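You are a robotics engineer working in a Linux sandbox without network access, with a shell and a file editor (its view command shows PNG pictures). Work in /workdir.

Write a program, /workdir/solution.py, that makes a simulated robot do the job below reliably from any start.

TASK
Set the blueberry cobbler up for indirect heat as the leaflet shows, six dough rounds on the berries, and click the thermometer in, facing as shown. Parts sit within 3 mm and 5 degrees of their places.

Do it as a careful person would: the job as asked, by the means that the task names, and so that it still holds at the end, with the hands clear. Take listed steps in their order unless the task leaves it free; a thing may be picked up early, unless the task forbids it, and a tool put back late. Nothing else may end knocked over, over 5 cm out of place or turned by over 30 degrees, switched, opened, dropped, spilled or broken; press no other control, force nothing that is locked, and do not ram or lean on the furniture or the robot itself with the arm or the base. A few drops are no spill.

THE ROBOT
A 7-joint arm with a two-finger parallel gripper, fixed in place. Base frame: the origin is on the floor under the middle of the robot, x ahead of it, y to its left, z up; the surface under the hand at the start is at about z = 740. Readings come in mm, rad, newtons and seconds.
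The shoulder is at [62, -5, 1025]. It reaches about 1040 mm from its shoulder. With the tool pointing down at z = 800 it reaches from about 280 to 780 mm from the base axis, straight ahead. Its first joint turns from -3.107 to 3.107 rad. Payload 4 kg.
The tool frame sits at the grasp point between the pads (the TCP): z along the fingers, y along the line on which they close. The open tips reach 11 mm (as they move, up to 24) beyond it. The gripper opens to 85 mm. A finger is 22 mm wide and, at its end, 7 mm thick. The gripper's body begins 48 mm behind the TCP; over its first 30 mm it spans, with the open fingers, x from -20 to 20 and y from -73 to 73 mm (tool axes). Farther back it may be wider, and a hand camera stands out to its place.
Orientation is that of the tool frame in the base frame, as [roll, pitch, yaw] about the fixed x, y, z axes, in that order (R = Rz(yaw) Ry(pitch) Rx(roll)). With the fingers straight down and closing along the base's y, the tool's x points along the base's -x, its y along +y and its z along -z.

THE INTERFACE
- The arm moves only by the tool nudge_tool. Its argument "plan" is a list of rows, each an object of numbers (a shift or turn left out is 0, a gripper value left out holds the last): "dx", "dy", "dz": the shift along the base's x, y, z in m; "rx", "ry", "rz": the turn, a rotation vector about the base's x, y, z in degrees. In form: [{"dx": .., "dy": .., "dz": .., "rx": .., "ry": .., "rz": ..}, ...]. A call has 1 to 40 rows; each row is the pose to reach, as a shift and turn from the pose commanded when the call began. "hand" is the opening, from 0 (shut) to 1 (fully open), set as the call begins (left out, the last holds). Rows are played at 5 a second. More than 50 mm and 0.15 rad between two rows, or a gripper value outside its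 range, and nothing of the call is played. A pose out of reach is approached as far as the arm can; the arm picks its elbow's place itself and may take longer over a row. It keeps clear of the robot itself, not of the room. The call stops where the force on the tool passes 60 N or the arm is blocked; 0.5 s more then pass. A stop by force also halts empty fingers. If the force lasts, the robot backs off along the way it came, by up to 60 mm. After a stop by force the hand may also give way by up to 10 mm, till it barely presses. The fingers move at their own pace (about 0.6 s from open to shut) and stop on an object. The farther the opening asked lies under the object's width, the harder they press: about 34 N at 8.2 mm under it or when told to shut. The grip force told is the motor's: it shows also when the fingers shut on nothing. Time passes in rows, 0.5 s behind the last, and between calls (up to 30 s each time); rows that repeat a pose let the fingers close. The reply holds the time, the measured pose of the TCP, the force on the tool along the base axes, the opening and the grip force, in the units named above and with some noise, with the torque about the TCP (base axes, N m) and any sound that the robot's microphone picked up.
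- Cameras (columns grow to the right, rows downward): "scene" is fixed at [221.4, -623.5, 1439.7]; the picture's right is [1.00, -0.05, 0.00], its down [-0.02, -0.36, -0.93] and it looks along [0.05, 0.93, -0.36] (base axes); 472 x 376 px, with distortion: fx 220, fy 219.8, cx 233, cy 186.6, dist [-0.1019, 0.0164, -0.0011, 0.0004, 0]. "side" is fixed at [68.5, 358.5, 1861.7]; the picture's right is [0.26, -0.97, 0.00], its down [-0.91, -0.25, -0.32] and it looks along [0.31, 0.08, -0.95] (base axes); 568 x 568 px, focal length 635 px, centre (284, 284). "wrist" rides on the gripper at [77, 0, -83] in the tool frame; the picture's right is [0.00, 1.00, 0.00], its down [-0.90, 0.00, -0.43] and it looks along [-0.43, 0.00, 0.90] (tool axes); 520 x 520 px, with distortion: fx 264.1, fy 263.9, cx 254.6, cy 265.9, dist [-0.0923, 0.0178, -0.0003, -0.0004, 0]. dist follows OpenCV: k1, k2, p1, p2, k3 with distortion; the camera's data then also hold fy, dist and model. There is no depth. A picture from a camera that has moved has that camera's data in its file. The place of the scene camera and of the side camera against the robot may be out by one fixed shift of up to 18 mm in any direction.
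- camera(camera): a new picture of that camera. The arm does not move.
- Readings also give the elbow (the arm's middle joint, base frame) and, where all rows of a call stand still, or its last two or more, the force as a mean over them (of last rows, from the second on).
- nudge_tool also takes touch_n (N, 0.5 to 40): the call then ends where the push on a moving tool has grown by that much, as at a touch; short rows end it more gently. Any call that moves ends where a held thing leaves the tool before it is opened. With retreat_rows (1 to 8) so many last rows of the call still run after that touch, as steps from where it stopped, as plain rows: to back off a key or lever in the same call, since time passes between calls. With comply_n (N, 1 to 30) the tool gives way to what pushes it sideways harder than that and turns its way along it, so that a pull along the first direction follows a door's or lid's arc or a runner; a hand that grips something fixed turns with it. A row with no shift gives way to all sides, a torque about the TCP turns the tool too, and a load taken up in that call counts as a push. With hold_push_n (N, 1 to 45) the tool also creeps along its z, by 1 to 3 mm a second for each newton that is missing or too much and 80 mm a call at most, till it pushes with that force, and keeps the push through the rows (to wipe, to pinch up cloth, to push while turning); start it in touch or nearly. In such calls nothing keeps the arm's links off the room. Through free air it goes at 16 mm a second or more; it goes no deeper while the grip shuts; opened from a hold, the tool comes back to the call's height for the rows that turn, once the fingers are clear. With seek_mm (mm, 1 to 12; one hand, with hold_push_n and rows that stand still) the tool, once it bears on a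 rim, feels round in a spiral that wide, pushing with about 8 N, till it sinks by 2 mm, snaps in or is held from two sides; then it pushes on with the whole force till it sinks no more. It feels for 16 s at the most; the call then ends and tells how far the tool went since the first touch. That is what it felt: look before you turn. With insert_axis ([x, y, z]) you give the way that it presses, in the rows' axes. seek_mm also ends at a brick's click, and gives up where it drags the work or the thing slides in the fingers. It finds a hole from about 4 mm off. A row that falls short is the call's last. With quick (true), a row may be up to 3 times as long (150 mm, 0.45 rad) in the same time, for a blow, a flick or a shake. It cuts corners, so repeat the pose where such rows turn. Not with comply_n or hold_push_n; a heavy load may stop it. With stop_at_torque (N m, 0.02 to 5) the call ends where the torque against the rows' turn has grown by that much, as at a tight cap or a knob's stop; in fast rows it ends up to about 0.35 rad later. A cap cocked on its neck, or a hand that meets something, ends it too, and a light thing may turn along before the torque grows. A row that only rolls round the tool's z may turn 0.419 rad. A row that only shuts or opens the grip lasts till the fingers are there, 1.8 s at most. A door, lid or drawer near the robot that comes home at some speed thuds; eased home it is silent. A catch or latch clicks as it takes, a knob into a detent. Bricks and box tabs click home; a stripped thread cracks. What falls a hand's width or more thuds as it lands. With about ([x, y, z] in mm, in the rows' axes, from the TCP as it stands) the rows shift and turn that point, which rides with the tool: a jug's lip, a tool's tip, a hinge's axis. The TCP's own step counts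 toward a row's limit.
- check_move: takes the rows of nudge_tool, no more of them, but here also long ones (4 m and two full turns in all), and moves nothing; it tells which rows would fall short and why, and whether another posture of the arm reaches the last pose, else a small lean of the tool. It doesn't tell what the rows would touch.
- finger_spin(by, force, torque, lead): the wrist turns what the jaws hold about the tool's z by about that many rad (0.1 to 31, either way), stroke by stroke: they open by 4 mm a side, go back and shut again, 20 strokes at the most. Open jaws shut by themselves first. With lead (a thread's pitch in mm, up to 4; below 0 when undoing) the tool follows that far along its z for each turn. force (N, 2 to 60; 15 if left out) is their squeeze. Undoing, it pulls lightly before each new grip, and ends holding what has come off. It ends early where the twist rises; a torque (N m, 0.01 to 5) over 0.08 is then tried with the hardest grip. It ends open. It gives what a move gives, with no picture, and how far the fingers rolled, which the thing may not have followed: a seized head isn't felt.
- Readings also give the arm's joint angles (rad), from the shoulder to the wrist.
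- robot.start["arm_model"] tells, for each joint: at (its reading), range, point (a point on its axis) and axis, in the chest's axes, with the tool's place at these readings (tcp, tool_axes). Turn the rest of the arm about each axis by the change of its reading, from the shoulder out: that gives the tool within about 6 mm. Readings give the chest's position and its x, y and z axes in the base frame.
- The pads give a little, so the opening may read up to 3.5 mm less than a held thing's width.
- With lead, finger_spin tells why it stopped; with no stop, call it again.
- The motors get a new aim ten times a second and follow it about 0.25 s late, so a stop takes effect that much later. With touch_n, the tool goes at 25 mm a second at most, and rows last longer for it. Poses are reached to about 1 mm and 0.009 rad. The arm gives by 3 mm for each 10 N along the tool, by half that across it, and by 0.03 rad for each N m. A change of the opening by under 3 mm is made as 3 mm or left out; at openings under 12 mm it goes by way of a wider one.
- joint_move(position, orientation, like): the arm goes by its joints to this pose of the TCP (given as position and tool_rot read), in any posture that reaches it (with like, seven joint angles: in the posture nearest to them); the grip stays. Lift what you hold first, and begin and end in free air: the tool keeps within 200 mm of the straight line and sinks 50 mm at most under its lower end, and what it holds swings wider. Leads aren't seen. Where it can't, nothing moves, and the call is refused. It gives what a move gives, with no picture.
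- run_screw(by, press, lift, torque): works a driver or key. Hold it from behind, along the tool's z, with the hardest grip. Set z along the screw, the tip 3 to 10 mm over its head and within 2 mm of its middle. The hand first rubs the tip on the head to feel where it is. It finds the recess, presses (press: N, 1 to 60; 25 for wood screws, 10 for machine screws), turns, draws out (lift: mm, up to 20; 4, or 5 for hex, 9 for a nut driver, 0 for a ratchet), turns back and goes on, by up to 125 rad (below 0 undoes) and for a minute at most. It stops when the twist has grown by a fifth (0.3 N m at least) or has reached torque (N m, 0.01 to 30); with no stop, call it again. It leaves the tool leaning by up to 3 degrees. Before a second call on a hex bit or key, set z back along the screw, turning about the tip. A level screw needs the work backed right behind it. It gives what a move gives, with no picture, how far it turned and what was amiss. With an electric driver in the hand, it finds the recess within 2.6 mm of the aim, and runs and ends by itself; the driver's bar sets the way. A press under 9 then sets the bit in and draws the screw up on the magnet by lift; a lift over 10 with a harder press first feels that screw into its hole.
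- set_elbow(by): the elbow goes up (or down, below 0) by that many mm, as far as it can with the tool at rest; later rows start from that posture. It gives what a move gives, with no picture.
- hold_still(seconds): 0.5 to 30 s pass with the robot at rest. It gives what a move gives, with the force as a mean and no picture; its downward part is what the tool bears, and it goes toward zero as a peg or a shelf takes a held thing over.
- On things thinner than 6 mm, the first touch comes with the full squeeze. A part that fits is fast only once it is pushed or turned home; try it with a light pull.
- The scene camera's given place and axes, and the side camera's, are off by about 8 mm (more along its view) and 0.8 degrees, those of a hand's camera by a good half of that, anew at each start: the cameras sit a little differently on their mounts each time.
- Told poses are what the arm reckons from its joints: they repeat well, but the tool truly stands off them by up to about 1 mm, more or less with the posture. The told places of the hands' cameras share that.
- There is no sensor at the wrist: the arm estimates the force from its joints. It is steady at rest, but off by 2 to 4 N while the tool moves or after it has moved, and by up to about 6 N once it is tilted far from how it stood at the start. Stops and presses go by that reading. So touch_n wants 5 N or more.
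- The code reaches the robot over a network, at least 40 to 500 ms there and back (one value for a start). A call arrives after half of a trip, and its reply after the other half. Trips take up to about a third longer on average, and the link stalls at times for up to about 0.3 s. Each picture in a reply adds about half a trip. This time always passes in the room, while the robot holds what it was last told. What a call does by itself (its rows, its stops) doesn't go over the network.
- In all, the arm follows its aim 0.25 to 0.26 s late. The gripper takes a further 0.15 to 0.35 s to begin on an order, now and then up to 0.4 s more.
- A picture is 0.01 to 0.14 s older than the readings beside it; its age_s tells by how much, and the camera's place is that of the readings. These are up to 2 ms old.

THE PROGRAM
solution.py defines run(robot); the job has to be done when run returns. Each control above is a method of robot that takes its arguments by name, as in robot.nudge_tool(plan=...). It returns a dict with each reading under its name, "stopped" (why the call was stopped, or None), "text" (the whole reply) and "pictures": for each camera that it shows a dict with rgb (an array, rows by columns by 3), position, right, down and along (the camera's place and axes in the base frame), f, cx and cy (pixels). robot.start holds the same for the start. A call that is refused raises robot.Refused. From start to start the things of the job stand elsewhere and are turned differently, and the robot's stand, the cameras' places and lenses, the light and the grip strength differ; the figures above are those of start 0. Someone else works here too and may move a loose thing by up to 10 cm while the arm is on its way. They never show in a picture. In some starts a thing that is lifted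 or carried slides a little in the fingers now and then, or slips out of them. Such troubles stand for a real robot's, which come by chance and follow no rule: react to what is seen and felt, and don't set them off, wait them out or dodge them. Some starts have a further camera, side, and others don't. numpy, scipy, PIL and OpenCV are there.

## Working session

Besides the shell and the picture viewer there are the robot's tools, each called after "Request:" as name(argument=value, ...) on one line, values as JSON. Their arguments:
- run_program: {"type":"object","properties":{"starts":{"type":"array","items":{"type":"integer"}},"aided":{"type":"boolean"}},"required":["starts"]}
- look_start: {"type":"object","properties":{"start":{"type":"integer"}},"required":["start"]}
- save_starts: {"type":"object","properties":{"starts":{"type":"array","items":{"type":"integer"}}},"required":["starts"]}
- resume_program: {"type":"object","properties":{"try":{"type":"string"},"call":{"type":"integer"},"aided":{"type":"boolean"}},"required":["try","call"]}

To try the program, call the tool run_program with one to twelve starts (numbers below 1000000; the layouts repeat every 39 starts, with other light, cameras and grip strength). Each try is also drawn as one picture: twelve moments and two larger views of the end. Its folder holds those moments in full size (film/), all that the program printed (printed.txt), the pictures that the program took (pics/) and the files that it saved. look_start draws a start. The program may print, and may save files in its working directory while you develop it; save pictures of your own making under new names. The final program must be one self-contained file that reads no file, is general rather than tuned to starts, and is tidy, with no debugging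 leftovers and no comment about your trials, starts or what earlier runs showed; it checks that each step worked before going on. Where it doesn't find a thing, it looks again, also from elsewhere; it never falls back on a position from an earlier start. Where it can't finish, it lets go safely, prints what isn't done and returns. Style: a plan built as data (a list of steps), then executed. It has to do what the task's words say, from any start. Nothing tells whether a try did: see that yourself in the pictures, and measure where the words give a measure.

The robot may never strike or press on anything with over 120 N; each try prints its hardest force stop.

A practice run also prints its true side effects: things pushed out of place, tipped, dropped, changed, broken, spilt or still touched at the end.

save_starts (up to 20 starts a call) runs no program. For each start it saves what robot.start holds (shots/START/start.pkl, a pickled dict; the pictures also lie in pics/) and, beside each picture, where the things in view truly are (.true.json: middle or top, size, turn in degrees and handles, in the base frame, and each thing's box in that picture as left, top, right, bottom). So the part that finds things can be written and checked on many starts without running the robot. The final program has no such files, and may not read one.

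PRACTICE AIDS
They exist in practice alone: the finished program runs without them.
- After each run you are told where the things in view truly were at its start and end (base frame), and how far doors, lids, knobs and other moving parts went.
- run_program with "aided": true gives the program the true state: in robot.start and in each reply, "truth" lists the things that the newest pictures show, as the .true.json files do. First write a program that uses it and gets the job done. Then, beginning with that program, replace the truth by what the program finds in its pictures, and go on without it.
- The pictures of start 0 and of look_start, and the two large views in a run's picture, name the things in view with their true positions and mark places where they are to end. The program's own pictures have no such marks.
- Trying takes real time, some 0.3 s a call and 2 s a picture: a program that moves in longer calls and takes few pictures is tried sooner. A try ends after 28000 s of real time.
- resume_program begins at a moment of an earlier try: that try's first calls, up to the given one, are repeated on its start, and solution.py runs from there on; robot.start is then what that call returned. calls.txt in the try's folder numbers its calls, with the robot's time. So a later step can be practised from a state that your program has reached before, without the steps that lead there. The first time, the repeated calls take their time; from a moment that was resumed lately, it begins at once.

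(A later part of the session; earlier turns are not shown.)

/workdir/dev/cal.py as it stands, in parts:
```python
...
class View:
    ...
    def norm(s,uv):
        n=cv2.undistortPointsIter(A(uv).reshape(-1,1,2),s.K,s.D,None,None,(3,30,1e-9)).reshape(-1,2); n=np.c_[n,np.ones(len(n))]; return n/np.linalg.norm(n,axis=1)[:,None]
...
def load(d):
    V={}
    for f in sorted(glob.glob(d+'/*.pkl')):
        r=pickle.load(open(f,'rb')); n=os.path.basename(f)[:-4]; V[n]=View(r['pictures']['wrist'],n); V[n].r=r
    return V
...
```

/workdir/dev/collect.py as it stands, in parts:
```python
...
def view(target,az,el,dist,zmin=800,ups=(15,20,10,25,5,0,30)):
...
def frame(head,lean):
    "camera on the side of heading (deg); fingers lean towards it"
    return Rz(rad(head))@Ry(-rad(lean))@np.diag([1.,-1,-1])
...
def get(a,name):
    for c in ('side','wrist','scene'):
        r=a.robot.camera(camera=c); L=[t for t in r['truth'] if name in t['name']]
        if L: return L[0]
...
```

View /workdir/dev/v2.png

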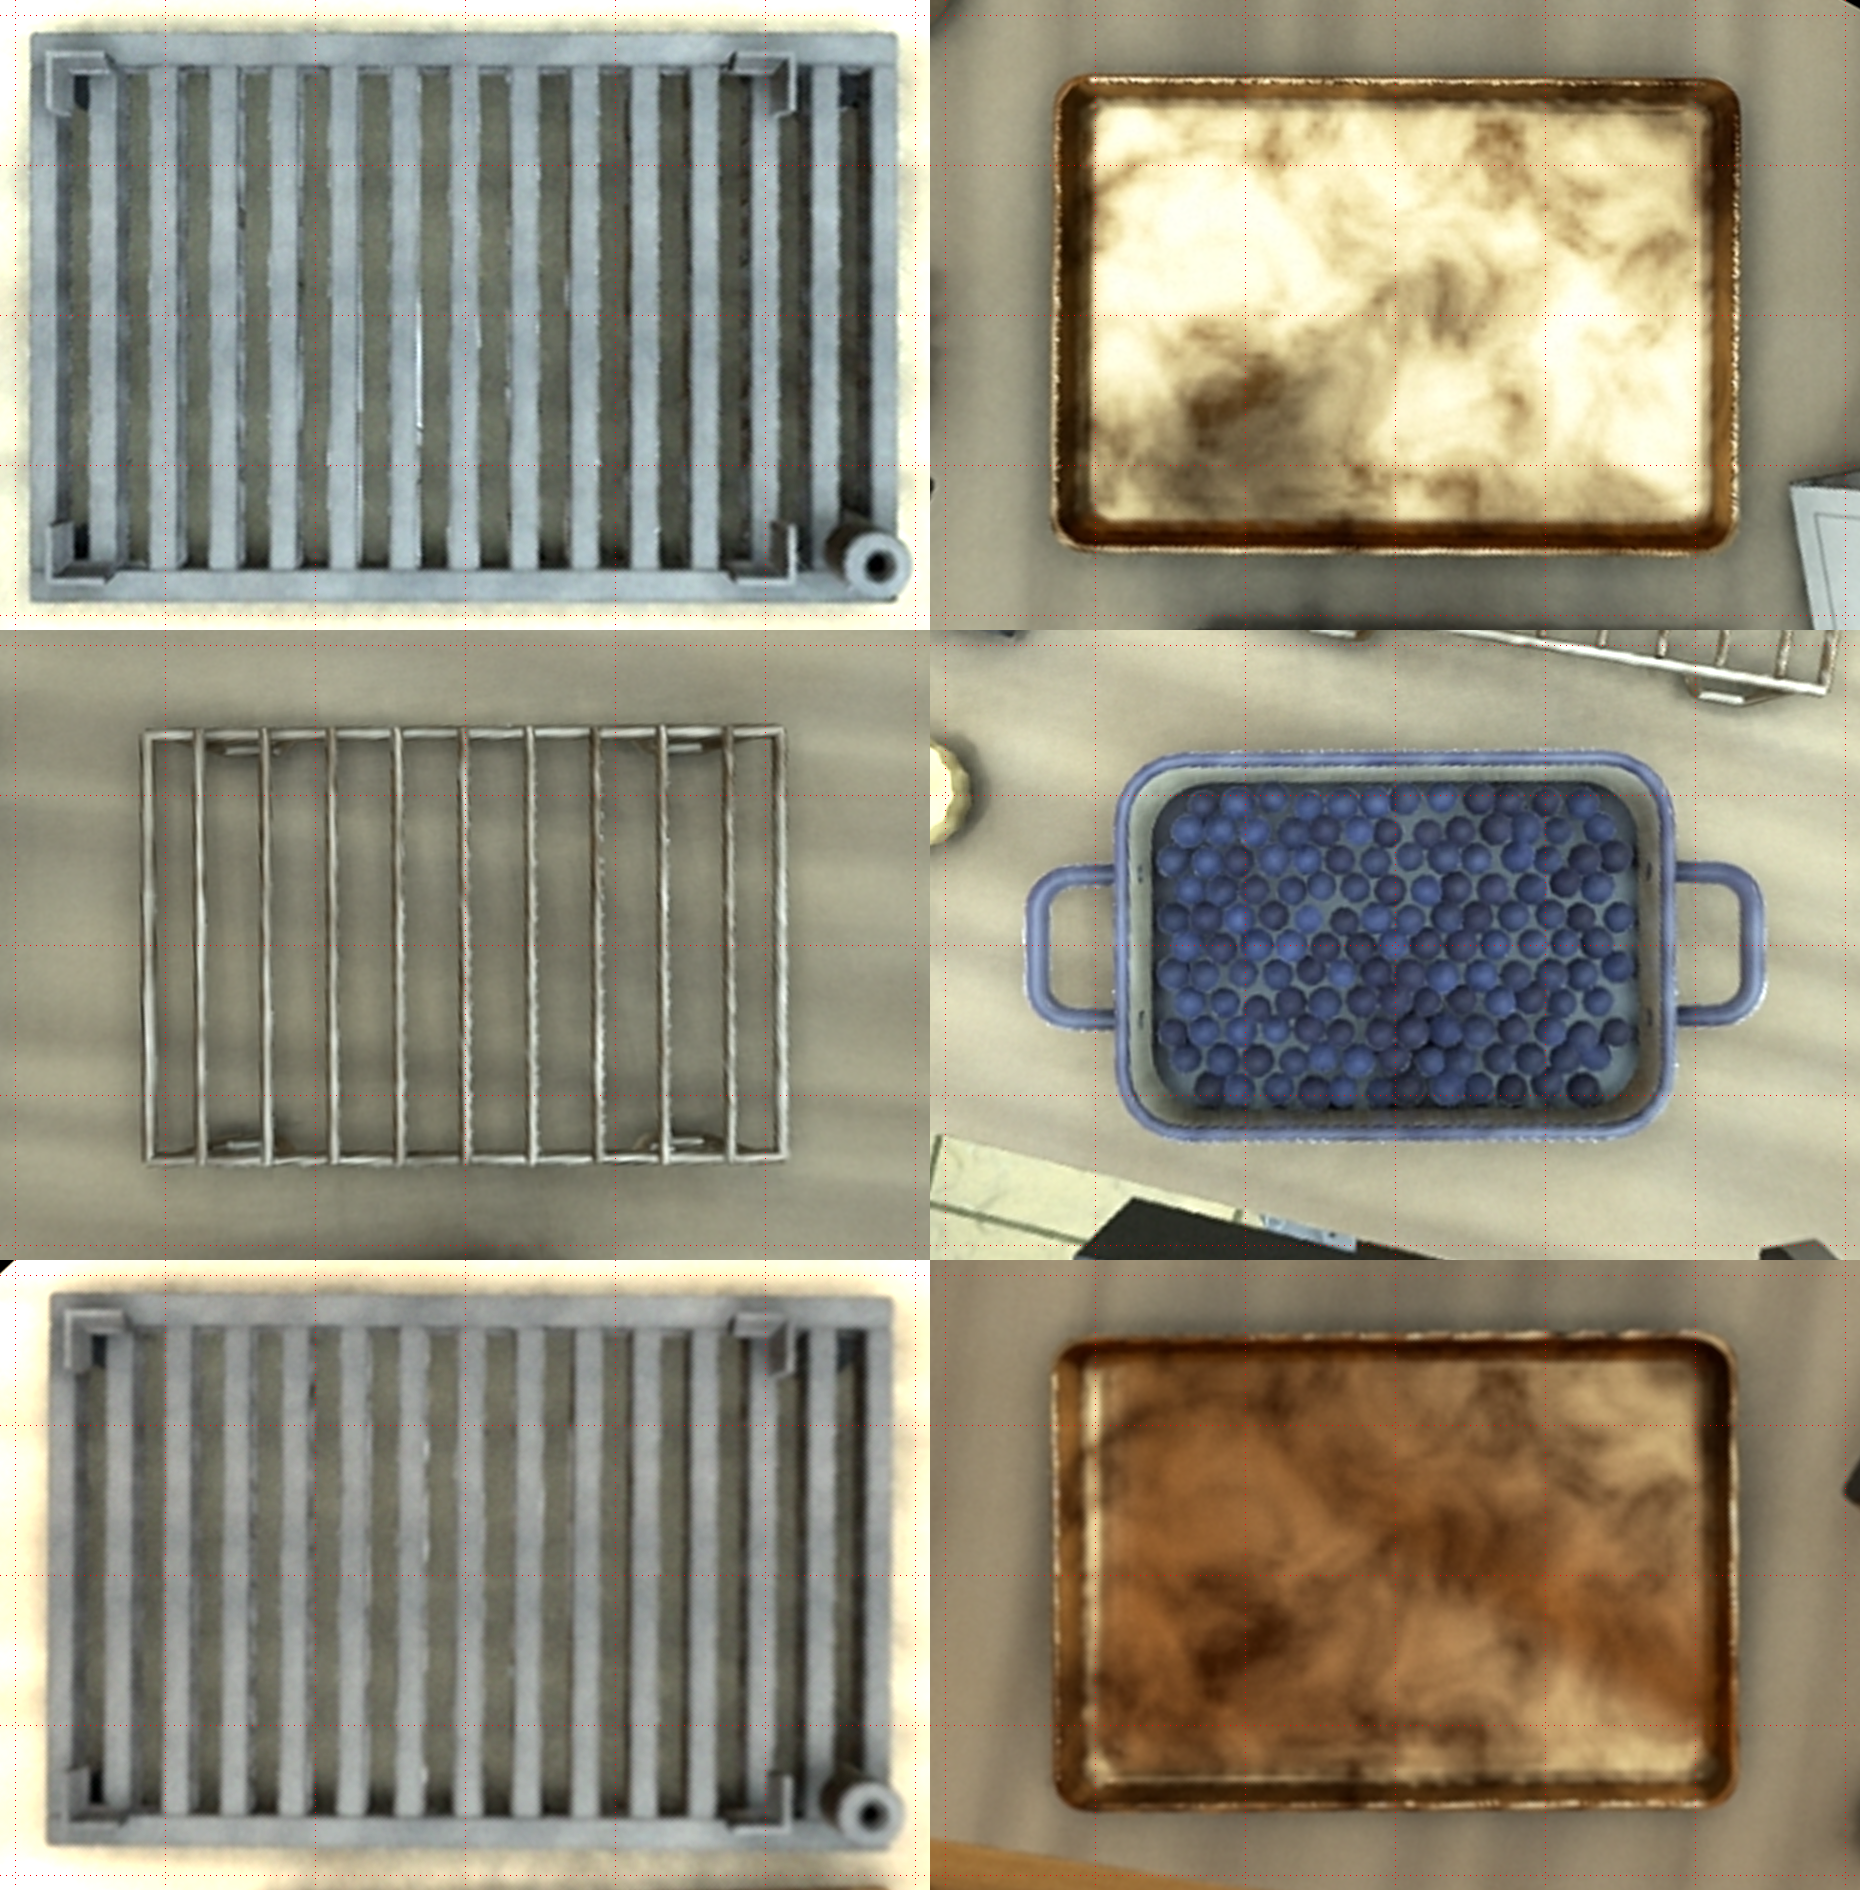

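```bash
mkdir -p /workdir/src; cd /workdir; cat > src/p1_geometry.py <<'E'
"""Sets the blueberry cobbler up for indirect heat, as the leaflet shows.

Lengths are in mm and angles in degrees (joint angles in rad). A pose is a 4 x 4 matrix in the base frame.
"""
from collections import namedtuple

import cv2
import numpy as np
from scipy import fft
from scipy.optimize import least_squares
from scipy.spatial.transform import Rotation


# ---------------------------------------------------------------------------------------------------- geometry

def vec(*values):
    return np.array(values, float)


UP = vec(0, 0, 1)


def unit(v):
    return v / (np.linalg.norm(v, axis=-1, keepdims=True) + 1e-12)


def wrap(angle):
    return (angle + 180) % 360 - 180


def heading(v):
    return np.degrees(np.arctan2(v[1], v[0]))


def shift(x=0., y=0., z=0.):
    pose = np.eye(4)
    pose[:3, 3] = x, y, z
    return pose


def turn(axis, angle):
    """A turn about "x", "y", "z" or a vector."""
    axis = np.eye(3)["xyz".index(axis)] if isinstance(axis, str) else unit(axis)
    pose = np.eye(4)
    pose[:3, :3] = cv2.Rodrigues(axis * np.radians(angle))[0]
    return pose


def twist(step):
    """The pose made of a shift (three values) and a rotation vector in degrees (three more)."""
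    pose = shift(*step[:3])
    pose[:3, :3] = cv2.Rodrigues(np.radians(step[3:]))[0]
    return pose


def about(point, pose):
    """The motion `pose`, carried out about `point`."""
    return shift(*point) @ pose @ shift(*-point)


def inverse(pose):
    return np.linalg.inv(pose)


def apply(pose, points):
    return np.asarray(points, float) @ pose[:3, :3].T + pose[:3, 3]


def place(pose):
    return pose[:3, 3]


def yaw(pose):
    return heading(pose[:3, 0])


def tilt(pose):
    return np.degrees(np.arccos(np.clip(pose[2, 2], -1, 1)))


def level(pose):
    return shift(*place(pose)) @ turn("z", yaw(pose))


def rotation_between(a, b):
    """The rotation vector, in degrees about the base's axes, that turns pose a to pose b."""
    return Rotation.from_matrix(b[:3, :3] @ a[:3, :3].T).as_rotvec(degrees=True)


def gap(a, b):
    """Distance and angle between two poses."""
    return np.linalg.norm(place(a) - place(b)), np.linalg.norm(rotation_between(a, b))


def blend(a, b, share):
    pose = twist(np.r_[0, 0, 0, rotation_between(a, b) * share]) @ a
    pose[:3, 3] = place(a) + (place(b) - place(a)) * share
    return pose


# ---------------------------------------------------------------------------------------------------- the robot

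SHOULDER = vec(60, 0, 1024.8)
UPPER_ARM, FOREARM, WRIST_TO_TCP = 420.8, 314.3, 309.5
FULL_OPENING = 85.
CAMERA_TILT = 25.5
CAMERA = shift(77, 0, -83) @ turn("y", -CAMERA_TILT) @ turn("z", 90)


def bearing(point):
    return heading(point - SHOULDER)


def joints_for(tool):
    """The joint angles for a tool pose, with the elbow straight up."""
    w = place(tool) - WRIST_TO_TCP * tool[:3, 2] - SHOULDER
    q1 = np.arctan2(w[1], w[0])
    q4 = np.arccos(np.clip((w @ w - UPPER_ARM ** 2 - FOREARM ** 2) / (2 * UPPER_ARM * FOREARM), -1, 1))
    q2 = np.arctan2(np.hypot(w[0], w[1]), w[2]) - np.arctan2(FOREARM * np.sin(q4), UPPER_ARM + FOREARM * np.cos(q4))
    m = (turn("z", np.degrees(q1)) @ turn("y", np.degrees(q2 + q4))).T @ tool @ turn("z", 180)
    return vec(q1, q2, 0, q4, -np.arctan2(m[1, 2], m[0, 2]), np.arccos(np.clip(m[2, 2], -1, 1)),
               -np.arctan2(m[2, 1], -m[2, 0]))


def tool_at(joints):
    q = np.degrees(joints)
    return (shift(*SHOULDER) @ turn("z", q[0]) @ turn("y", q[1]) @ shift(z=UPPER_ARM) @ turn("z", -q[2])
            @ turn("y", q[3]) @ shift(z=FOREARM) @ turn("z", -q[4]) @ turn("y", q[5]) @ turn("z", 180 - q[6])
            @ shift(z=WRIST_TO_TCP))


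def ease(tool):
    """How far, in rad, the arm stays from the ends of its comfortable range at this pose. Below 0: out of reach."""
    q = joints_for(tool)
    return min(q[3] - .4, 2.45 - q[3], 2.0 - abs(q[4]), q[5] - .2, 1.98 - q[5], 2.8 - abs(q[6]))


def hand(towards, lean=0.):
    """The tool pointing down with its camera on the side `towards`, the fingers leaning that way by `lean`."""
    return turn("z", towards) @ turn("y", -lean) @ turn("x", 180)


def fingertip(opening):
    """How far the fingertips reach beyond the TCP."""
    return 10.3 + 57.15 * (np.sqrt(1 - ((opening / 2 - 5) / 57.15) ** 2) - .755)


def finger_sections(opening):
    """Cross-sections of a finger and its linkage: z, half the width in x, inner y and outer y."""
    y, z = opening / 2, fingertip(opening)
    return np.array([(z, 11, y, y + 7), (z - 3.6, 11, y, y + 7), (z - 10, 11, y, y + 13.5), (z - 32, 11, y, y + 14),
                     (z - 38, 14, y, y + 17), (z - 56, 14, y - 4, y + 31), (-62, 20, 0, y / 2 + 52), (-78, 20, 0, 45)])
E
cat > src/p2_vision.py <<'E'


# ---------------------------------------------------------------------------------------------------- pictures

def warmth(rgb):
    return 250 * (rgb[..., :1] - rgb[..., 2:]) / (rgb.sum(-1, keepdims=True) + 40)


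CUES = {
    "dark": lambda rgb: -rgb.mean(-1, keepdims=True),
    "bright": lambda rgb: rgb[..., :2].mean(-1, keepdims=True),
    "steel": lambda rgb: 2 * rgb[..., 2:],
    "warm": warmth,
    "blue": lambda rgb: -warmth(rgb),
    "any": lambda rgb: rgb / 3 ** .5,
}


def sample(image, pixels):
    """The picture's values at any array of pixel places; channels make the last axis."""
    flat = pixels.reshape(-1, pixels.shape[-2], 2).astype(np.float32)
    values = cv2.remap(image, flat, None, cv2.INTER_LINEAR, borderMode=cv2.BORDER_REPLICATE)
    return values.reshape(*pixels.shape[:-1], -1)


class Shot:
    """A picture of the wrist camera. `mount` is how the camera truly sits, against its told pose."""

    def __init__(self, picture, opening, mount):
        self.rgb = np.asarray(picture["rgb"], np.float32)
        self.focal = vec(picture["f"], picture.get("fy", picture["f"]))
        self.centre = vec(picture["cx"], picture["cy"])
        self.distortion = vec(*picture.get("dist", np.zeros(5)))
        self.told = shift(*picture["position"])
        self.told[:3, :3] = Rotation.from_matrix(np.c_[picture["right"], picture["down"], picture["along"]]).as_matrix()
        self.tool = self.told @ inverse(CAMERA)
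        self.opening = opening
        self.slopes = {}
        self.seat(mount)

    def seat(self, mount):
        """Takes on the camera's mount (None while unknown) and masks the hand out."""
        self.pose = self.told if mount is None else self.told @ mount
        self.eye = place(self.pose)
        self.free = np.zeros(self.rgb.shape[:2], np.uint8)
        self.free[5:-5, 5:-5] = 1
        rim = 56 if mount is None else 9
        blocks = [[(x, y, z) for x in (-24, 24) for y in (-40, 40) for z in (-48, -70)]]
        sections = finger_sections(self.opening)[:-1]
        for side in (-1, 1):
            for pair in zip(sections, sections[1:]):
                blocks.append([(x * half, side * y, z) for z, half, *ys in pair for y in ys for x in (-1, 1)])
        for block in blocks:
            hull = cv2.convexHull(self.project(apply(self.tool, block)).astype(np.int32))
            cv2.fillConvexPoly(self.free, hull, 0)
            cv2.polylines(self.free, [hull], True, 0, rim)

    def project(self, points):
        c = (points - self.eye) @ self.pose[:3, :3]
        x, y = (c[..., i] / np.maximum(c[..., 2], 1) for i in (0, 1))
        k1, k2, p1, p2, k3 = self.distortion
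        r2 = np.minimum(x * x + y * y, 4)
        g = 1 + r2 * (k1 + r2 * (k2 + r2 * k3))
        return self.centre + self.focal * np.stack([x * g + 2 * p1 * x * y + p2 * (r2 + 2 * x * x),
                                                    y * g + 2 * p2 * x * y + p1 * (r2 + 2 * y * y)], -1)

    def rays(self, pixels):
        """The lines of sight through pixels, in the camera's axes."""
        flat = ((pixels - self.centre) / self.focal).reshape(-1, 1, 2)
        ideal = cv2.undistortPointsIter(flat, np.eye(3), self.distortion, None, None, (3, 30, 1e-9))[:, 0]
        return unit(np.c_[ideal, np.ones(len(ideal))])

    def shows(self, pixels):
        column, row = (np.clip(pixels[..., i], 0, self.free.shape[1 - i] - 1).astype(int) for i in (0, 1))
        return self.free[row, column] > 0

    def colours(self, points):
        """The colours of those of the points that are in view."""
        pixels = self.project(points)
        return sample(self.rgb, pixels)[self.shows(pixels)]

    def slope(self, cue, pixels, normals):
        """How steeply the cue falls along `normals`; for "any", how steeply the colour changes."""
        if cue not in self.slopes:
            image = cv2.GaussianBlur(CUES[cue](self.rgb), (0, 0), .6)
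            self.slopes[cue] = [cv2.Sobel(image, cv2.CV_32F, *order, scale=-1 / 8) for order in ((1, 0), (0, 1))]
        fall = sum(sample(self.slopes[cue][i], pixels) * normals[:, None, i, None] for i in (0, 1))
        return np.linalg.norm(fall, axis=-1) if cue == "any" else fall[..., 0]


# ---------------------------------------------------------------------------------------------------- shapes

# Points along a part's edges, each with the edge's direction and the way outwards. `kind` is
#   "edge":  the cue falls outwards, `radius` beyond the point;
#   "brink": the same, but only seen from above its inner side;
#   "rib":   the cue falls on both sides, `radius` from the point.
Edges = namedtuple("Edges", "points along outward cue kind radius")
Shape = namedtuple("Shape", "name edges size symmetry")


def line(a, b, cue, kind="edge", radius=0., spacing=6.):
    a, b = vec(*a), vec(*b)
    count = max(2, int(np.linalg.norm(b - a) / spacing))
    along = np.tile(unit(b - a), (count, 1))
    points = a + (b - a) * ((np.arange(count) + .5) / count)[:, None]
    return Edges(points, along, np.cross(along, UP), cue, kind, radius)


def arc(centre, size, cue, kind="edge", radius=0., span=(0, 360), spacing=3.):
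    count = max(2, int(np.radians(span[1] - span[0]) * size / spacing))
    angle = np.radians(span[0] + (span[1] - span[0]) * (np.arange(count) + .5) / count)
    outward = np.c_[np.cos(angle), np.sin(angle), 0 * angle]
    return Edges(vec(*centre) + size * outward, np.cross(UP, outward), outward, cue, kind, radius)


def join(*pieces):
    return Edges(*(np.vstack([piece[i] for piece in pieces]) for i in range(3)), *pieces[0][3:])


def outline(a, b, z, corner, *style):
    """A rectangle of half-sizes a and b with round corners."""
    pieces = []
    for k, (x, y) in enumerate([(a, b), (b, a)] * 2):
        quarter = turn("z", 90 * k)
        pieces.append(line(*apply(quarter, [(x, corner - y, z), (x, y - corner, z)]), *style, spacing=4.))
        if corner:
            middle = apply(quarter, (x - corner, y - corner, z))
            pieces.append(arc(middle, corner, *style, span=(90 * k, 90 * k + 90), spacing=4.))
    return join(*pieces)


GRATE_TOP, SOCKET_TOP = 18., 34.
SOCKET_PLACE = vec(131, -78.5, SOCKET_TOP)
GRATE = Shape("grate", [
    outline(144.5, 94.7, GRATE_TOP, 0, "dark", "brink"),
    join(*[line((x, -62, GRATE_TOP), (x, 62, GRATE_TOP), "steel", "rib", 4.5, 12.) for x in np.arange(-120, 121, 20)]),
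], (146, 96, 26), 180)
SHIELD = Shape("heat shield", [outline(113.3, 78.3, 18.5, 10, "warm", "edge", 1.2)], (115, 80, 20), 180)
TRIVET = Shape("trivet", [
    outline(107, 72, 26, 0, "any", "rib", 1.4),
    join(*[line((x, -66, 28.5), (x, 66, 28.5), "any", "rib", 1.3, 8.) for x in np.arange(-88, 89, 22)]),
], (110, 75, 30), 180)
DISH = Shape("dish", [
    outline(90.5, 62.5, 49.5, 21, "blue", "rib", 2.6),
    join(*[line((x, -14, 46), (x, 14, 46), "blue", "rib", 4., 4.) for x in (-121, 121)],
         *[line((97 * s, y, 46), (110 * s, y, 46), "blue", "rib", 4., 4.) for s in (-1, 1) for y in (-24, 24)]),
], (127, 65, 52), 180)
ROUND = Shape("dough round", [arc((0, 0, 20), 21, "bright", spacing=2.)], (22, 22, 20), 0)
DIAL = Shape("thermometer", [arc((0, 0, 7), 22, "any", spacing=2.)], (23, 23, 7), 0)
THERMOMETER = Shape("thermometer", DIAL.edges + [
    line((25, 0, 0), (34, 0, 0), "any", "rib", 4., 1.),
    line((42, 0, 0), (50, 0, 0), "any", "rib", 3., 1.),
], (54, 23, 7), 360)
BOARD = Shape("board", [outline(115, 65, 8, 0, "warm")], (115, 65, 8), 180)
BLOCK = Shape("block", [outline(30, 30, 22, 0, "any"), arc((0, 0, 22), 4, "dark", spacing=1.5)], (30, 30, 22), 90)


# ---------------------------------------------------------------------------------------------------- finding things

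# `support` is the share of the edge in view that the pictures bear out, `doubt` the worst error to expect of the place.
Sighting = namedtuple("Sighting", "pose support doubt")
Match = namedtuple("Match", "shot points normals found weight")

FLAT = vec(30, 30, .01, .01, .01, 15)
LOOSE = vec(30, 30, 10, 15, 15, 15)


def hidden(eye, points, blockers):
    """Which of the points lie behind the top of one of the blockers, given as (pose, size)."""
    behind = np.zeros(len(points), bool)
    for pose, (a, b, top) in blockers:
        start, ends = apply(inverse(pose), eye), apply(inverse(pose), points)
        share = (top - start[2]) / np.minimum(ends[:, 2] - start[2], -1e-6)
        cross = start + (ends - start) * share[:, None]
        behind |= (share < 1) & (abs(cross[:, 0]) < a + 2) & (abs(cross[:, 1]) < b + 2)
    return behind


def match_edges(shot, edges, pose, reach, blockers=()):
    """Looks for each edge point in the picture, up to `reach` pixels to either side of where it should be."""
    points, along, outward = apply(pose, edges.points), edges.along @ pose[:3, :3].T, edges.outward @ pose[:3, :3].T
    pixels = shot.project(points)
    way = unit(shot.project(points + along) - pixels)
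    normals = np.c_[way[:, 1], -way[:, 0]]
    normals *= np.where(((shot.project(points + outward) - pixels) * normals).sum(1) < 0, -1, 1)[:, None]
    across = unit(np.cross(along, points - shot.eye))
    half = abs(((shot.project(points + edges.radius * across) - pixels) * normals).sum(1))[:, None]
    seen = shot.shows(pixels + normals * (half + 1)) & shot.shows(pixels - normals * (half + 1))
    seen &= ~hidden(shot.eye, points, blockers)
    if edges.kind == "brink":
        seen &= ((shot.eye - points) * outward).sum(1) < 0
    if not seen.any():
        return None
    pixels, normals, half = pixels[seen], normals[seen], half[seen]
    steps = np.arange(-reach - .5, reach + .6, .5)
    strength = shot.slope(edges.cue, pixels[:, None] + normals[:, None] * (steps + half)[..., None], normals)
    if edges.kind == "rib":
        other = shot.slope(edges.cue, pixels[:, None] + normals[:, None] * (steps - half)[..., None], -normals)
        strength = (np.sqrt(np.maximum(strength, 0) + 1) + np.sqrt(np.maximum(other, 0) + 1)) ** 2 / 4 - 1
    peaks = (strength[:, 1:-1] >= strength[:, :-2]) & (strength[:, 1:-1] > strength[:, 2:])
    best = np.argmax(peaks * strength[:, 1:-1] / (1 + (steps[1:-1] / reach) ** 2), 1)
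    rows = np.arange(len(best))
    left, top, right = (strength[rows, best + k] for k in range(3))
    offset = steps[best + 1] + np.clip(.25 * (left - right) / np.minimum(left - 2 * top + right, -1e-6), -.5, .5)
    weight = peaks[rows, best] * np.clip((top - 1.5) / 3, 0, 1)
    return Match(shot, edges.points[seen], normals, (pixels * normals).sum(1) + offset, weight)


def misses(matches, pose):
    return np.concatenate([(m.shot.project(apply(pose, m.points)) * m.normals).sum(1) - m.found for m in matches])


def fit(shape, shots, guess, freedom=FLAT, reach=6., blockers=()):
    """Moves a shape from `guess` onto its edges in the pictures. `freedom` tells how far it may be off, in its own
    axes: three shifts and three turns."""
    step = np.zeros(6)
    while True:
        matches = [match_edges(shot, edges, guess @ twist(step), reach, blockers)
                   for shot in shots for edges in shape.edges]
        matches = [m for m in matches if m is not None]
        if not matches:
            return Sighting(guess, 0., np.inf)
        weight = np.concatenate([m.weight for m in matches])
        miss = misses(matches, guess @ twist(step))
        slopes = np.stack([misses(matches, guess @ twist(step + .05 * e)) - miss for e in np.eye(6)], 1) / .05
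        change = np.zeros(6)
        for _ in range(4):
            trust = weight / (1 + ((miss + slopes @ change) / (reach / 3.5)) ** 2) ** 2
            normal = slopes.T * trust @ slopes + np.diag(freedom ** -2.)
            change = -np.linalg.solve(normal, slopes.T @ (trust * miss) + step / freedom ** 2)
        step += change
        if reach <= 2:
            support = np.mean(weight * (abs(miss + slopes @ change) < 1))
            doubt = np.sqrt(np.linalg.eigvalsh(np.linalg.inv(normal)[:3, :3]).max())
            return Sighting(guess @ twist(step), support, doubt)
        reach *= .8


def plan_view(shots, cue, centre, extent, cell):
    """The direction of the cue's edges, as complex numbers, on a level grid about `centre`."""
    ticks = np.arange(-extent, extent, cell)
    grid = centre + np.stack([*np.meshgrid(ticks, ticks), np.zeros((len(ticks),) * 2)], -1)
    total, weights = 0, 1e-9
    for shot in shots:
        pixels = shot.project(grid)
        image = cv2.GaussianBlur(sample(cv2.GaussianBlur(CUES[cue](shot.rgb), (0, 0), .6), pixels), (0, 0), .6)
        fall = -(cv2.Sobel(image, cv2.CV_32F, 1, 0) + 1j * cv2.Sobel(image, cv2.CV_32F, 0, 1)) / 8
        if cue == "any":
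            fall = (fall ** 2).sum(-1)
        sharpness = (shot.eye[2] - centre[2]) * 300 ** 2 / np.linalg.norm(grid - shot.eye, axis=-1) ** 3
        weight = shot.shows(pixels) * sharpness ** 2
        total = total + weight * fall / (abs(fall) + (16 if cue == "any" else 4))
        weights = weights + weight
    return total / weights


def search(shape, shots, centre, radius, count):
    """The likeliest level poses of a shape whose origin lies within `radius` of `centre`, at its height."""
    cell = 3. if max(shape.size) > 80 else 2.
    extent = radius + np.hypot(*shape.size[:2]) + 10
    top = centre + UP * shape.edges[0].points[0, 2]
    views = {cue: plan_view(shots, cue, top, extent, cell) for cue in {edges.cue for edges in shape.edges}}
    side = len(next(iter(views.values())))
    size = (fft.next_fast_len(side),) * 2
    spectra = {cue: fft.fft2(view.astype(np.complex64), size) for cue, view in views.items()}
    best, angles = np.full((side, side), -1.), np.zeros((side, side))
    for angle in np.arange(0, max(shape.symmetry, 1), 1.2 * np.degrees(cell / np.hypot(*shape.size[:2])) * 1.5):
        product = 0
        for edges in shape.edges:
            spin = np.exp(1j * np.radians(angle))
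            points, outward = (spin * (v[:, 0] + 1j * v[:, 1]) for v in (edges.points, edges.outward))
            template = np.zeros(size, np.complex64)
            for way in (outward, -outward) if edges.kind == "rib" else (outward,):
                cells = (points + edges.radius * way) / cell
                index = np.round(cells.imag).astype(int), np.round(cells.real).astype(int)
                np.add.at(template, index, (way ** 2 if edges.cue == "any" else way) / (1 + (edges.kind == "rib")))
            product = product + spectra[edges.cue] * np.conj(fft.fft2(template))
        score = fft.ifft2(product).real[:side, :side]
        angles[score > best] = angle
        best = np.maximum(best, score)
    x, y = np.meshgrid(*[np.arange(side) * cell - extent] * 2)
    best[np.hypot(x, y) > radius] = -1
    poses = []
    for _ in range(count):
        at = np.unravel_index(best.argmax(), best.shape)
        if best[at] <= 0:
            break
        poses.append(shift(*centre + (x[at], y[at], 0)) @ turn("z", angles[at]))
        best[np.hypot(x - x[at], y - y[at]) < 15] = -1
    return poses


def best_shots(shots, shape, pose, count):
    """The shots that show a shape at this pose largest and most complete."""
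    points = apply(pose, shape.edges[0].points)

    def worth(shot):
        sight = shot.eye - place(pose)
        return shot.shows(shot.project(points)).mean() ** 3 * sight[2] / np.linalg.norm(sight) ** 3
    return sorted(shots, key=worth, reverse=True)[:count]
E
cat > dev/lib.py <<'E'
import pickle,glob,sys,time,os
exec(''.join(open(f).read() for f in sorted(glob.glob('/workdir/src/p[12]*.py'))))
np.set_printoptions(precision=2,suppress=True,linewidth=200)
def oldmount(x): return twist(np.r_[x[:3],np.degrees(x[3:]/100)])
def dataset(f,mount=None):
    d=pickle.load(open(f,'rb')); S={k:Shot(v['pic'],85.2,mount) for k,v in d.items()}; T={}
    for v in d.values():
        for t in v['truth']: T[(t['name'],tuple(t['centre']))]=t
    return S,list(T.values())
FILES=sorted(glob.glob('/workdir/runs/01[45]_*/data.pkl'))
def tr(T,n): return [t for t in T if n in t['name']]
def tpose(t,z=740): return shift(*t['centre'][:2],z)@turn('z',t['yaw'])
def show(shot,items,size=480,S=4,gain=1.,pad=12,matches=True,text=''):
    im=cv2.resize(np.clip(255*(shot.rgb/255)**(1/gain),0,255).astype('u1'),None,fx=S,fy=S,interpolation=cv2.INTER_CUBIC); U=[]
    for shape,pose in items:
        for e in shape.edges: U.append(shot.project(apply(pose,e.points)))
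    U=(np.vstack(U)+.5)*S-.5; lo=np.clip(U.min(0)-pad*S,0,500*S).astype(int); hi=np.clip(U.max(0)+pad*S,20*S,520*S).astype(int); hi=np.maximum(hi,lo+20)
    im=im[lo[1]:hi[1],lo[0]:hi[0]]; k=size/max(im.shape[:2]); im=cv2.resize(im,None,fx=k,fy=k,interpolation=cv2.INTER_AREA)
    for u in (U-lo)*k: cv2.circle(im,tuple(int(c*16) for c in np.clip(u,-9999,9999)),14,(255,0,0),-1,cv2.LINE_AA,4)
    o=np.zeros((size,size,3),'u1'); o[:im.shape[0],:im.shape[1]]=im[:size,:size]; cv2.putText(o,text,(3,14),0,.5,(255,0,255),1); return o
def sheet(ims,n,f='/workdir/dev/v2.png'):
    ims=list(ims)
    while len(ims)%n: ims.append(ims[0]*0)
    cv2.imwrite(f,np.vstack([np.hstack(ims[i:i+n]) for i in range(0,len(ims),n)])[...,::-1])
E
cat > dev/t7.py <<'E'
from lib import *
X=pickle.load(open('/workdir/dev/cal.pkl','rb'))
for f in FILES:
    S,T=dataset(f,oldmount(X[f[9:]])); out=f[-16:-9]; t0=time.time()
    for shape,n,k in ((GRATE,'baking','g2'),(SHIELD,'shield','shield'),(TRIVET,'trivet','trivet'),(DISH,'dish','dish'),(ROUND,'round','round0')):
        t=tr(T,n)[0]
        if n=='round': t=min(tr(T,n),key=lambda t:np.linalg.norm(vec(*t['centre'])-S[k].eye))
        g=tpose(t,t['centre'][2]-10 if n=='round' else 740); r=fit(shape,[S[k]],g,FLAT); r2=fit(shape,best_shots(S.values(),shape,g,4),g,LOOSE)
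        e=inverse(g)@r.pose; out+=' | %5.1f %5.1f %4.1f s%.2f z%4.1f'%(*place(e)[:2],yaw(e),r.support,place(r2.pose)[2]-place(g)[2])
    print(out,round(time.time()-t0,1))
ims=[]
V=[pickle.load(open(f'/workdir/runs/{n}.pkl','rb')) for n in ('013_start15/f','013_start15/u3','011_start15/t2','013_start15/u4','013_start15/u6','011_start15/t7')]
for r in V:
    s=Shot(r['pictures']['wrist'],r['arm']['opening'],oldmount(vec(-2.04,2.88,4.19,-0.03,-0.14,0.74))); im=(255*(s.rgb/255)**.5).astype('u1'); im[...,0]=np.where(s.free,im[...,0],im[...,0]//2+100); ims.append(im)
sheet(ims,3)
E
cd dev; python3 t7.py
```

```text
_start0 |   0.0  -0.4 -0.1 s0.78 z 1.1 |  -2.3   1.6 -0.2 s0.53 z-2.3 |  -0.1  -0.0 -0.3 s0.93 z-0.5 |   0.4   0.3 -0.1 s0.87 z 0.1 |  -0.1  -1.0  0.0 s0.80 z-1.1 0.5
_start3 |   2.1   0.7  0.3 s0.63 z 2.0 |  -0.9   1.2 -0.0 s0.75 z-3.0 |  -0.6  -1.2 -0.2 s0.98 z-0.6 |   1.3   0.1  0.3 s0.87 z-0.4 |  -2.2   0.3 -0.0 s0.69 z-0.8 0.4
start40 |  -0.5  -1.3  0.0 s0.65 z 2.1 |   1.7   1.7 -0.0 s0.74 z-5.0 |  -0.4   0.2 -0.1 s0.99 z-0.5 |  -1.0   0.3 -0.2 s0.79 z 0.9 |  -0.1   0.8 -0.1 s0.71 z 0.2 0.4
start41 |  -0.3   0.2  0.0 s0.76 z 1.6 |  -1.2   1.6 -0.4 s0.88 z-5.1 |   0.4  -0.6  0.4 s0.98 z-1.2 |   0.2  -0.1  0.3 s0.88 z-0.7 |  -0.3   1.5  0.1 s0.71 z-0.5 0.4
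start43 |  -0.6  -0.1 -0.4 s0.74 z 1.6 |   1.9  -0.4 -0.1 s0.96 z-4.2 |  -0.1  -1.4 -0.1 s1.00 z-1.2 |  -0.5  -0.6 -0.5 s0.87 z 0.5 |  -1.4  -0.3  0.1 s0.71 z-1.6 0.4
start44 |  -0.0   0.6 -0.4 s0.88 z 0.9 |  -1.6  -0.2 -0.0 s0.80 z-5.3 |   0.4  -0.8 -0.1 s0.96 z-1.2 |  -0.2  -0.1 -0.5 s0.85 z-0.1 |  -1.4   0.9  0.0 s0.65 z-1.1 0.4
start45 |   0.9   0.8  0.0 s0.70 z 1.3 |   1.8   1.5  0.3 s0.66 z-5.0 |   0.7   0.9  0.5 s0.99 z-0.3 |   0.7   0.1  0.4 s0.85 z-1.7 |  -0.4  -0.1 -0.1 s0.60 z-0.9 0.4
start47 |   1.6   2.1 -0.3 s0.73 z 0.9 |   1.8  -0.5  0.2 s0.76 z-7.3 |   2.4  -0.8 -0.1 s0.94 z-1.2 |   1.9   0.8  0.1 s0.85 z 0.3 |   0.7   0.9  0.1 s0.74 z-1.4 0.4
start48 |   1.6  -1.5  0.4 s0.80 z 1.5 |   0.4   1.5  0.3 s0.81 z-0.4 |   2.0  -1.3  0.3 s0.98 z-0.9 |  -1.5   0.4  0.0 s0.91 z 0.4 |  -1.2   1.9  0.1 s0.85 z-0.9 0.4
start49 |   0.7  -0.3 -0.1 s0.61 z 2.5 |   0.8   0.3  0.8 s0.56 z-2.0 |   0.6  -0.3 -0.0 s0.98 z-0.6 |  -1.9  -0.3  0.2 s0.86 z-0.4 |   0.7  -1.1  0.0 s0.75 z-1.1 0.4
start50 |   0.1  -1.1 -0.2 s0.79 z 0.8 |   2.4  -0.9  0.1 s0.48 z-7.7 |  -0.6  -0.2  0.5 s0.85 z-0.6 |   0.4  -0.1 -0.0 s0.86 z-0.1 |   1.5   1.0  0.1 s0.82 z-1.6 0.4
start52 |   0.6   1.2  0.5 s0.65 z 2.4 |  -1.0   0.8  0.9 s0.56 z-2.0 |  -0.2  -0.7 -0.4 s0.98 z 0.7 |  -0.7  -0.0 -0.3 s0.78 z 1.3 |  -0.9  -0.6  0.0 s0.82 z-0.6 0.4
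```

View /workdir/dev/v2.png

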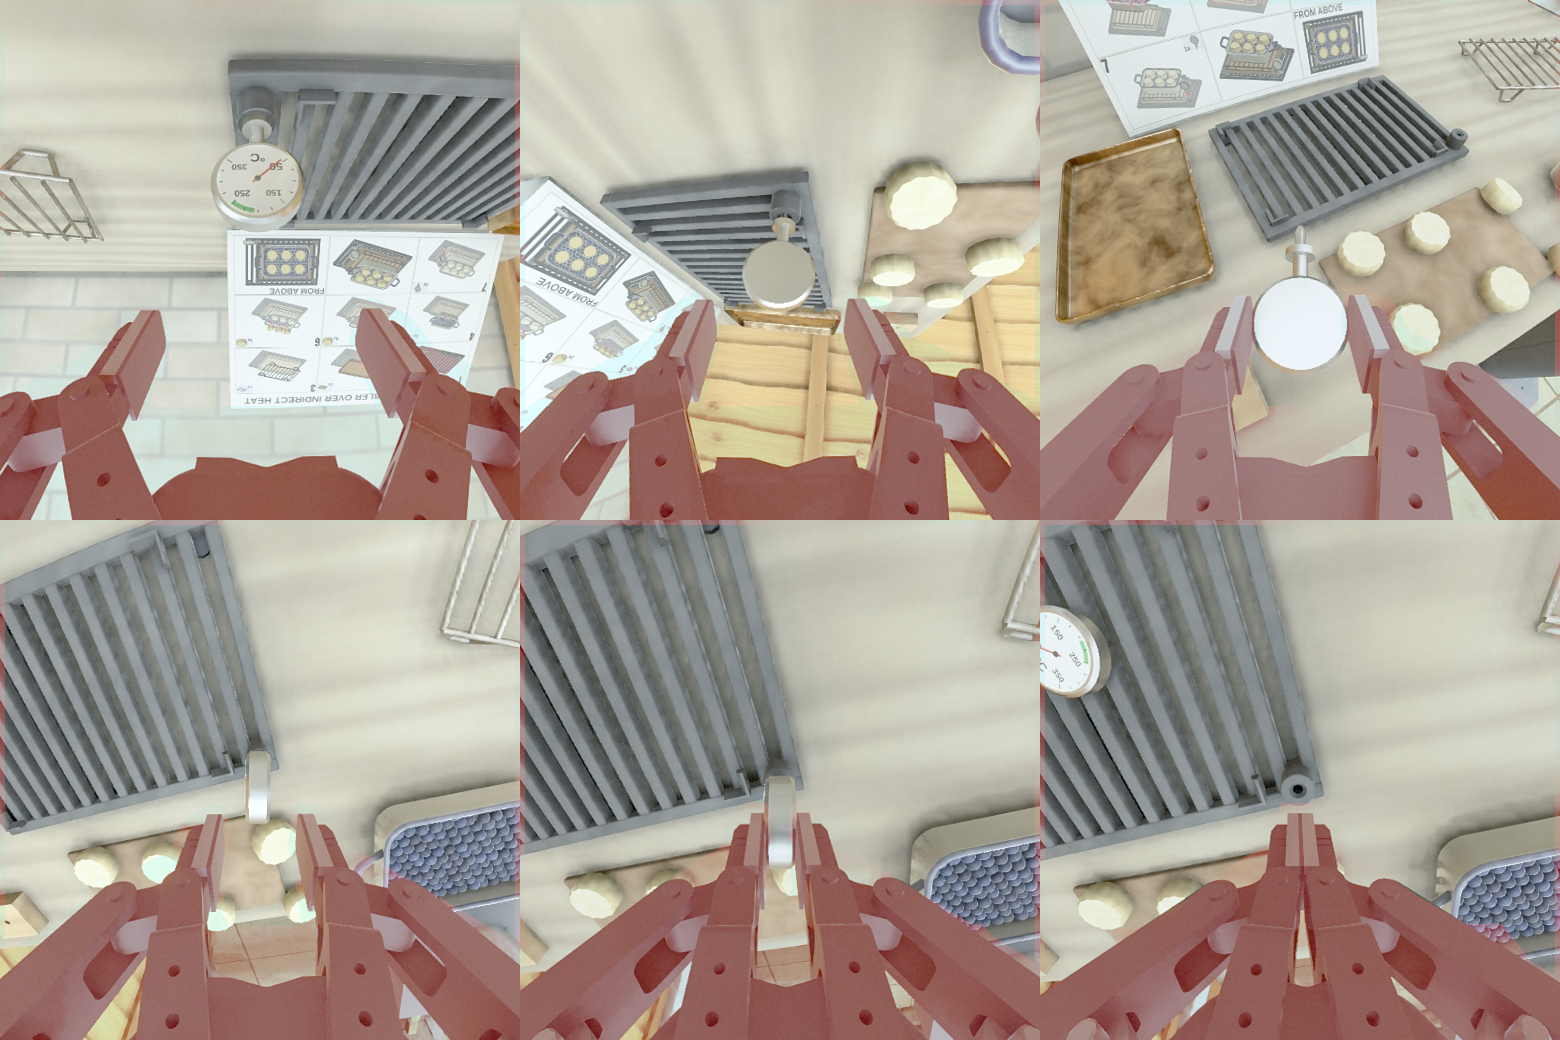

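```bash
cd /workdir; cat > src/p2z_calib.py <<'E'


# ---------------------------------------------------------------------------------------------------- the camera's mount

# The outline of the open fingertips as the camera sees it, in the tool frame.
FINGERTIPS = [line((-8, -43, 11), (6, -43, 11), "dark", spacing=1.), line((6, 43, 11), (-8, 43, 11), "dark", spacing=1.),
              line((8.3, -44, 11), (8.3, -48, 11), "dark", spacing=.4), line((8.3, 48, 11), (8.3, 44, 11), "dark", spacing=.4)]
FINGERTIPS = [edges._replace(outward=-edges.outward) for edges in FINGERTIPS]


def common_features(shots):
    """Features seen in two shots: the numbers of the shots and the lines of sight in each."""
    sift, matcher, features, pairs = cv2.SIFT_create(900, contrastThreshold=.02, enable_precise_upscale=True), cv2.BFMatcher(), {}, []
    for i, shot in enumerate(shots):
        keys, looks = sift.detectAndCompute(shot.rgb.mean(-1).astype(np.uint8), shot.free)
        if len(keys) < 10:
            continue
        rays = shot.rays(np.array([key.pt for key in keys]))
        for j, (other_rays, other_looks) in features.items():
            pairs += [(i, j, rays[m.queryIdx], other_rays[m.trainIdx])
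                      for m, second in matcher.knnMatch(looks, other_looks, 2) if m.distance < .7 * second.distance]
        features[i] = rays, looks
    return [np.array(column) for column in zip(*pairs)]


def find_mount(shots):
    """How the camera sits on the hand, from what several shots have in common and from the open fingertips."""
    first, second, rays_a, rays_b = common_features(shots)
    told = np.array([shot.told for shot in shots])

    def crossings(poses, use):
        """By how many pixels each pair of lines of sight misses, how far off the nearer end is, and at what angle."""
        i, j = first[use], second[use]
        a, b = np.einsum("nij,nj->ni", poses[i, :3, :3], rays_a[use]), np.einsum("nij,nj->ni", poses[j, :3, :3], rays_b[use])
        base, normal = poses[j, :3, 3] - poses[i, :3, 3], np.cross(a, b)
        sine = np.linalg.norm(normal, axis=1) + 1e-9
        far_a, far_b = ((np.cross(base, ray) * normal).sum(1) / sine ** 2 for ray in (b, a))
        return (base * normal).sum(1) / sine / (np.hypot(far_a, far_b) + 1e-9) * shots[0].focal[0], np.minimum(far_a, far_b), sine

    miss, far, sine = crossings(told, slice(None))
    use = np.flatnonzero((abs(miss) < 20) & (far > 100) & (far < 900) & (sine > .1))
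    step = np.zeros(6)
    for scale in (5, 2, 1):
        step = least_squares(lambda s: crossings(told @ twist(s), use)[0], step, loss="cauchy", f_scale=scale).x
    use = use[abs(crossings(told @ twist(step), use)[0]) < 1.2]
    use = use[::len(use) // 2500 + 1]

    fingers = copy(shots[0])
    fingers.rgb, fingers.slopes = np.median([shot.rgb for shot in shots], 0).astype(np.float32), {}
    fingers.seat(twist(step))
    fingers.free[:] = 1
    tips = [match_edges(fingers, edges, fingers.tool, 7.) for edges in FINGERTIPS]

    def errors(x):
        slips = x[6:].reshape(-1, 6)
        poses = told @ np.array([twist(slip * vec(.5, .5, .5, .05, .05, .05)) for slip in slips]) @ twist(x[:6])
        fingers.pose = fingers.told @ twist(x[:6])
        fingers.eye = place(fingers.pose)
        return np.r_[np.tanh(crossings(poses, use)[0] * 2), x[6:], x[:6] / vec(8, 8, 8, 1, 1, 1),
                     [FW * np.median(misses([tip], fingers.tool)) for tip in tips]]
    o = least_squares(errors, np.r_[step, np.zeros(6 * len(shots))], max_nfev=15)
    global DBG; DBG = (o, len(use), [np.median(misses([tip], fingers.tool)) for tip in tips])
    return twist(o.x[:6])
E
sed -i 's/^from collections import namedtuple/from collections import namedtuple\nfrom copy import copy/' src/p1_geometry.py
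cat > dev/t8.py <<'E'
from lib import *
import lib
for lib.FW in (0,):
  M=[]
  for f in FILES:
    S,T=dataset(f); t0=time.time(); m=find_mount([s for k,s in S.items() if k[0] in 'gz' or k in ('s0','s1','s2','start')]); o,n,tips=lib.DBG; M.append(tips)
    print(f[-16:-9],o.x[:6],n,'sd',np.sqrt(np.diag(np.linalg.inv(o.jac.T@o.jac)))[:6],'slip',o.x[6:].reshape(-1,6).std(0),'tips',np.array(tips),round(time.time()-t0,1),o.nfev)
  print(np.mean(M,0),np.std(M,0))
E
cd dev; python3 t8.py
```

```text
_start0 [ 0.26 -3.48 -0.3   0.09 -0.32 -0.25] 1158 sd [0.37 0.65 1.67 0.06 0.04 0.07] slip [0.17 0.2  0.29 0.11 0.18 0.25] tips [-2.1  -0.22 -0.2  -0.51] 1.4 11
_start3 [-0.5  -0.61  9.27 -0.25 -0.37 -0.48] 846 sd [0.44 0.53 1.34 0.06 0.05 0.09] slip [0.26 0.28 0.27 0.29 0.14 0.34] tips [-1.75  0.49  0.9   0.66] 1.5 15
start40 [ 3.73 -0.87 -3.47  0.33 -0.21 -0.09] 2237 sd [0.31 0.46 1.09 0.05 0.03 0.07] slip [0.29 0.16 0.31 0.2  0.24 0.25] tips [-1.05  0.47  0.71  0.9 ] 2.2 11
start41 [ 1.96 -3.71  3.76  0.04  0.06 -0.04] 1475 sd [0.4  0.45 1.09 0.05 0.04 0.07] slip [0.1  0.2  0.25 0.18 0.19 0.41] tips [-0.79  0.2   0.67  0.62] 2.0 11
start43 [-2.48 -0.6  -4.9  -0.23 -0.06 -0.24] 1692 sd [0.36 0.49 1.12 0.05 0.04 0.07] slip [0.27 0.18 0.34 0.12 0.29 0.17] tips [-1.65  0.17 -0.36  0.29] 2.5 15
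start44 [ 0.63 -0.52  2.96 -0.12 -0.24 -0.15] 1685 sd [0.39 0.46 1.06 0.05 0.04 0.07] slip [0.33 0.23 0.43 0.2  0.43 0.37] tips [0.31 0.05 1.21 1.03] 2.3 14
start45 [-2.69 -1.68  8.23  0.07 -0.18  0.08] 1333 sd [0.38 0.47 1.05 0.05 0.04 0.06] slip [0.24 0.17 0.25 0.14 0.27 0.28] tips [-0.65  0.47  0.69  1.46] 2.1 11
start47 [ 0.74 -2.42  5.05 -0.12 -0.31 -0.05] 2485 sd [0.31 0.43 1.06 0.04 0.04 0.07] slip [0.23 0.25 0.4  0.19 0.27 0.29] tips [-1.29  0.66  0.35  0.31] 2.4 11
start48 [ 1.66  1.2  -1.75  0.18 -0.09 -0.2 ] 1454 sd [0.32 0.52 1.2  0.05 0.04 0.06] slip [0.32 0.21 0.4  0.22 0.27 0.3 ] tips [-1.79 -0.13 -0.3   0.31] 1.8 11
start49 [ 0.07 -0.32 -9.   -0.19  0.22  0.36] 1831 sd [0.33 0.48 1.1  0.05 0.04 0.06] slip [0.54 0.21 0.34 0.21 0.42 0.36] tips [-1.1   0.21  0.05  0.4 ] 2.0 12
start50 [-0.44  3.43  1.25 -0.06  0.37 -0.01] 1601 sd [0.36 0.5  1.15 0.05 0.04 0.06] slip [0.18 0.22 0.24 0.2  0.27 0.3 ] tips [-0.44  0.09  0.1   0.69] 1.8 11
start52 [-2.07 -1.53 -7.76  0.22 -0.    0.76] 1684 sd [0.33 0.46 1.05 0.05 0.04 0.06] slip [0.36 0.2  0.24 0.13 0.26 0.24] tips [-0.68 -0.66 -0.18  0.35] 2.0 12
[-1.08  0.15  0.3   0.54] [0.65 0.35 0.5  0.46]
```

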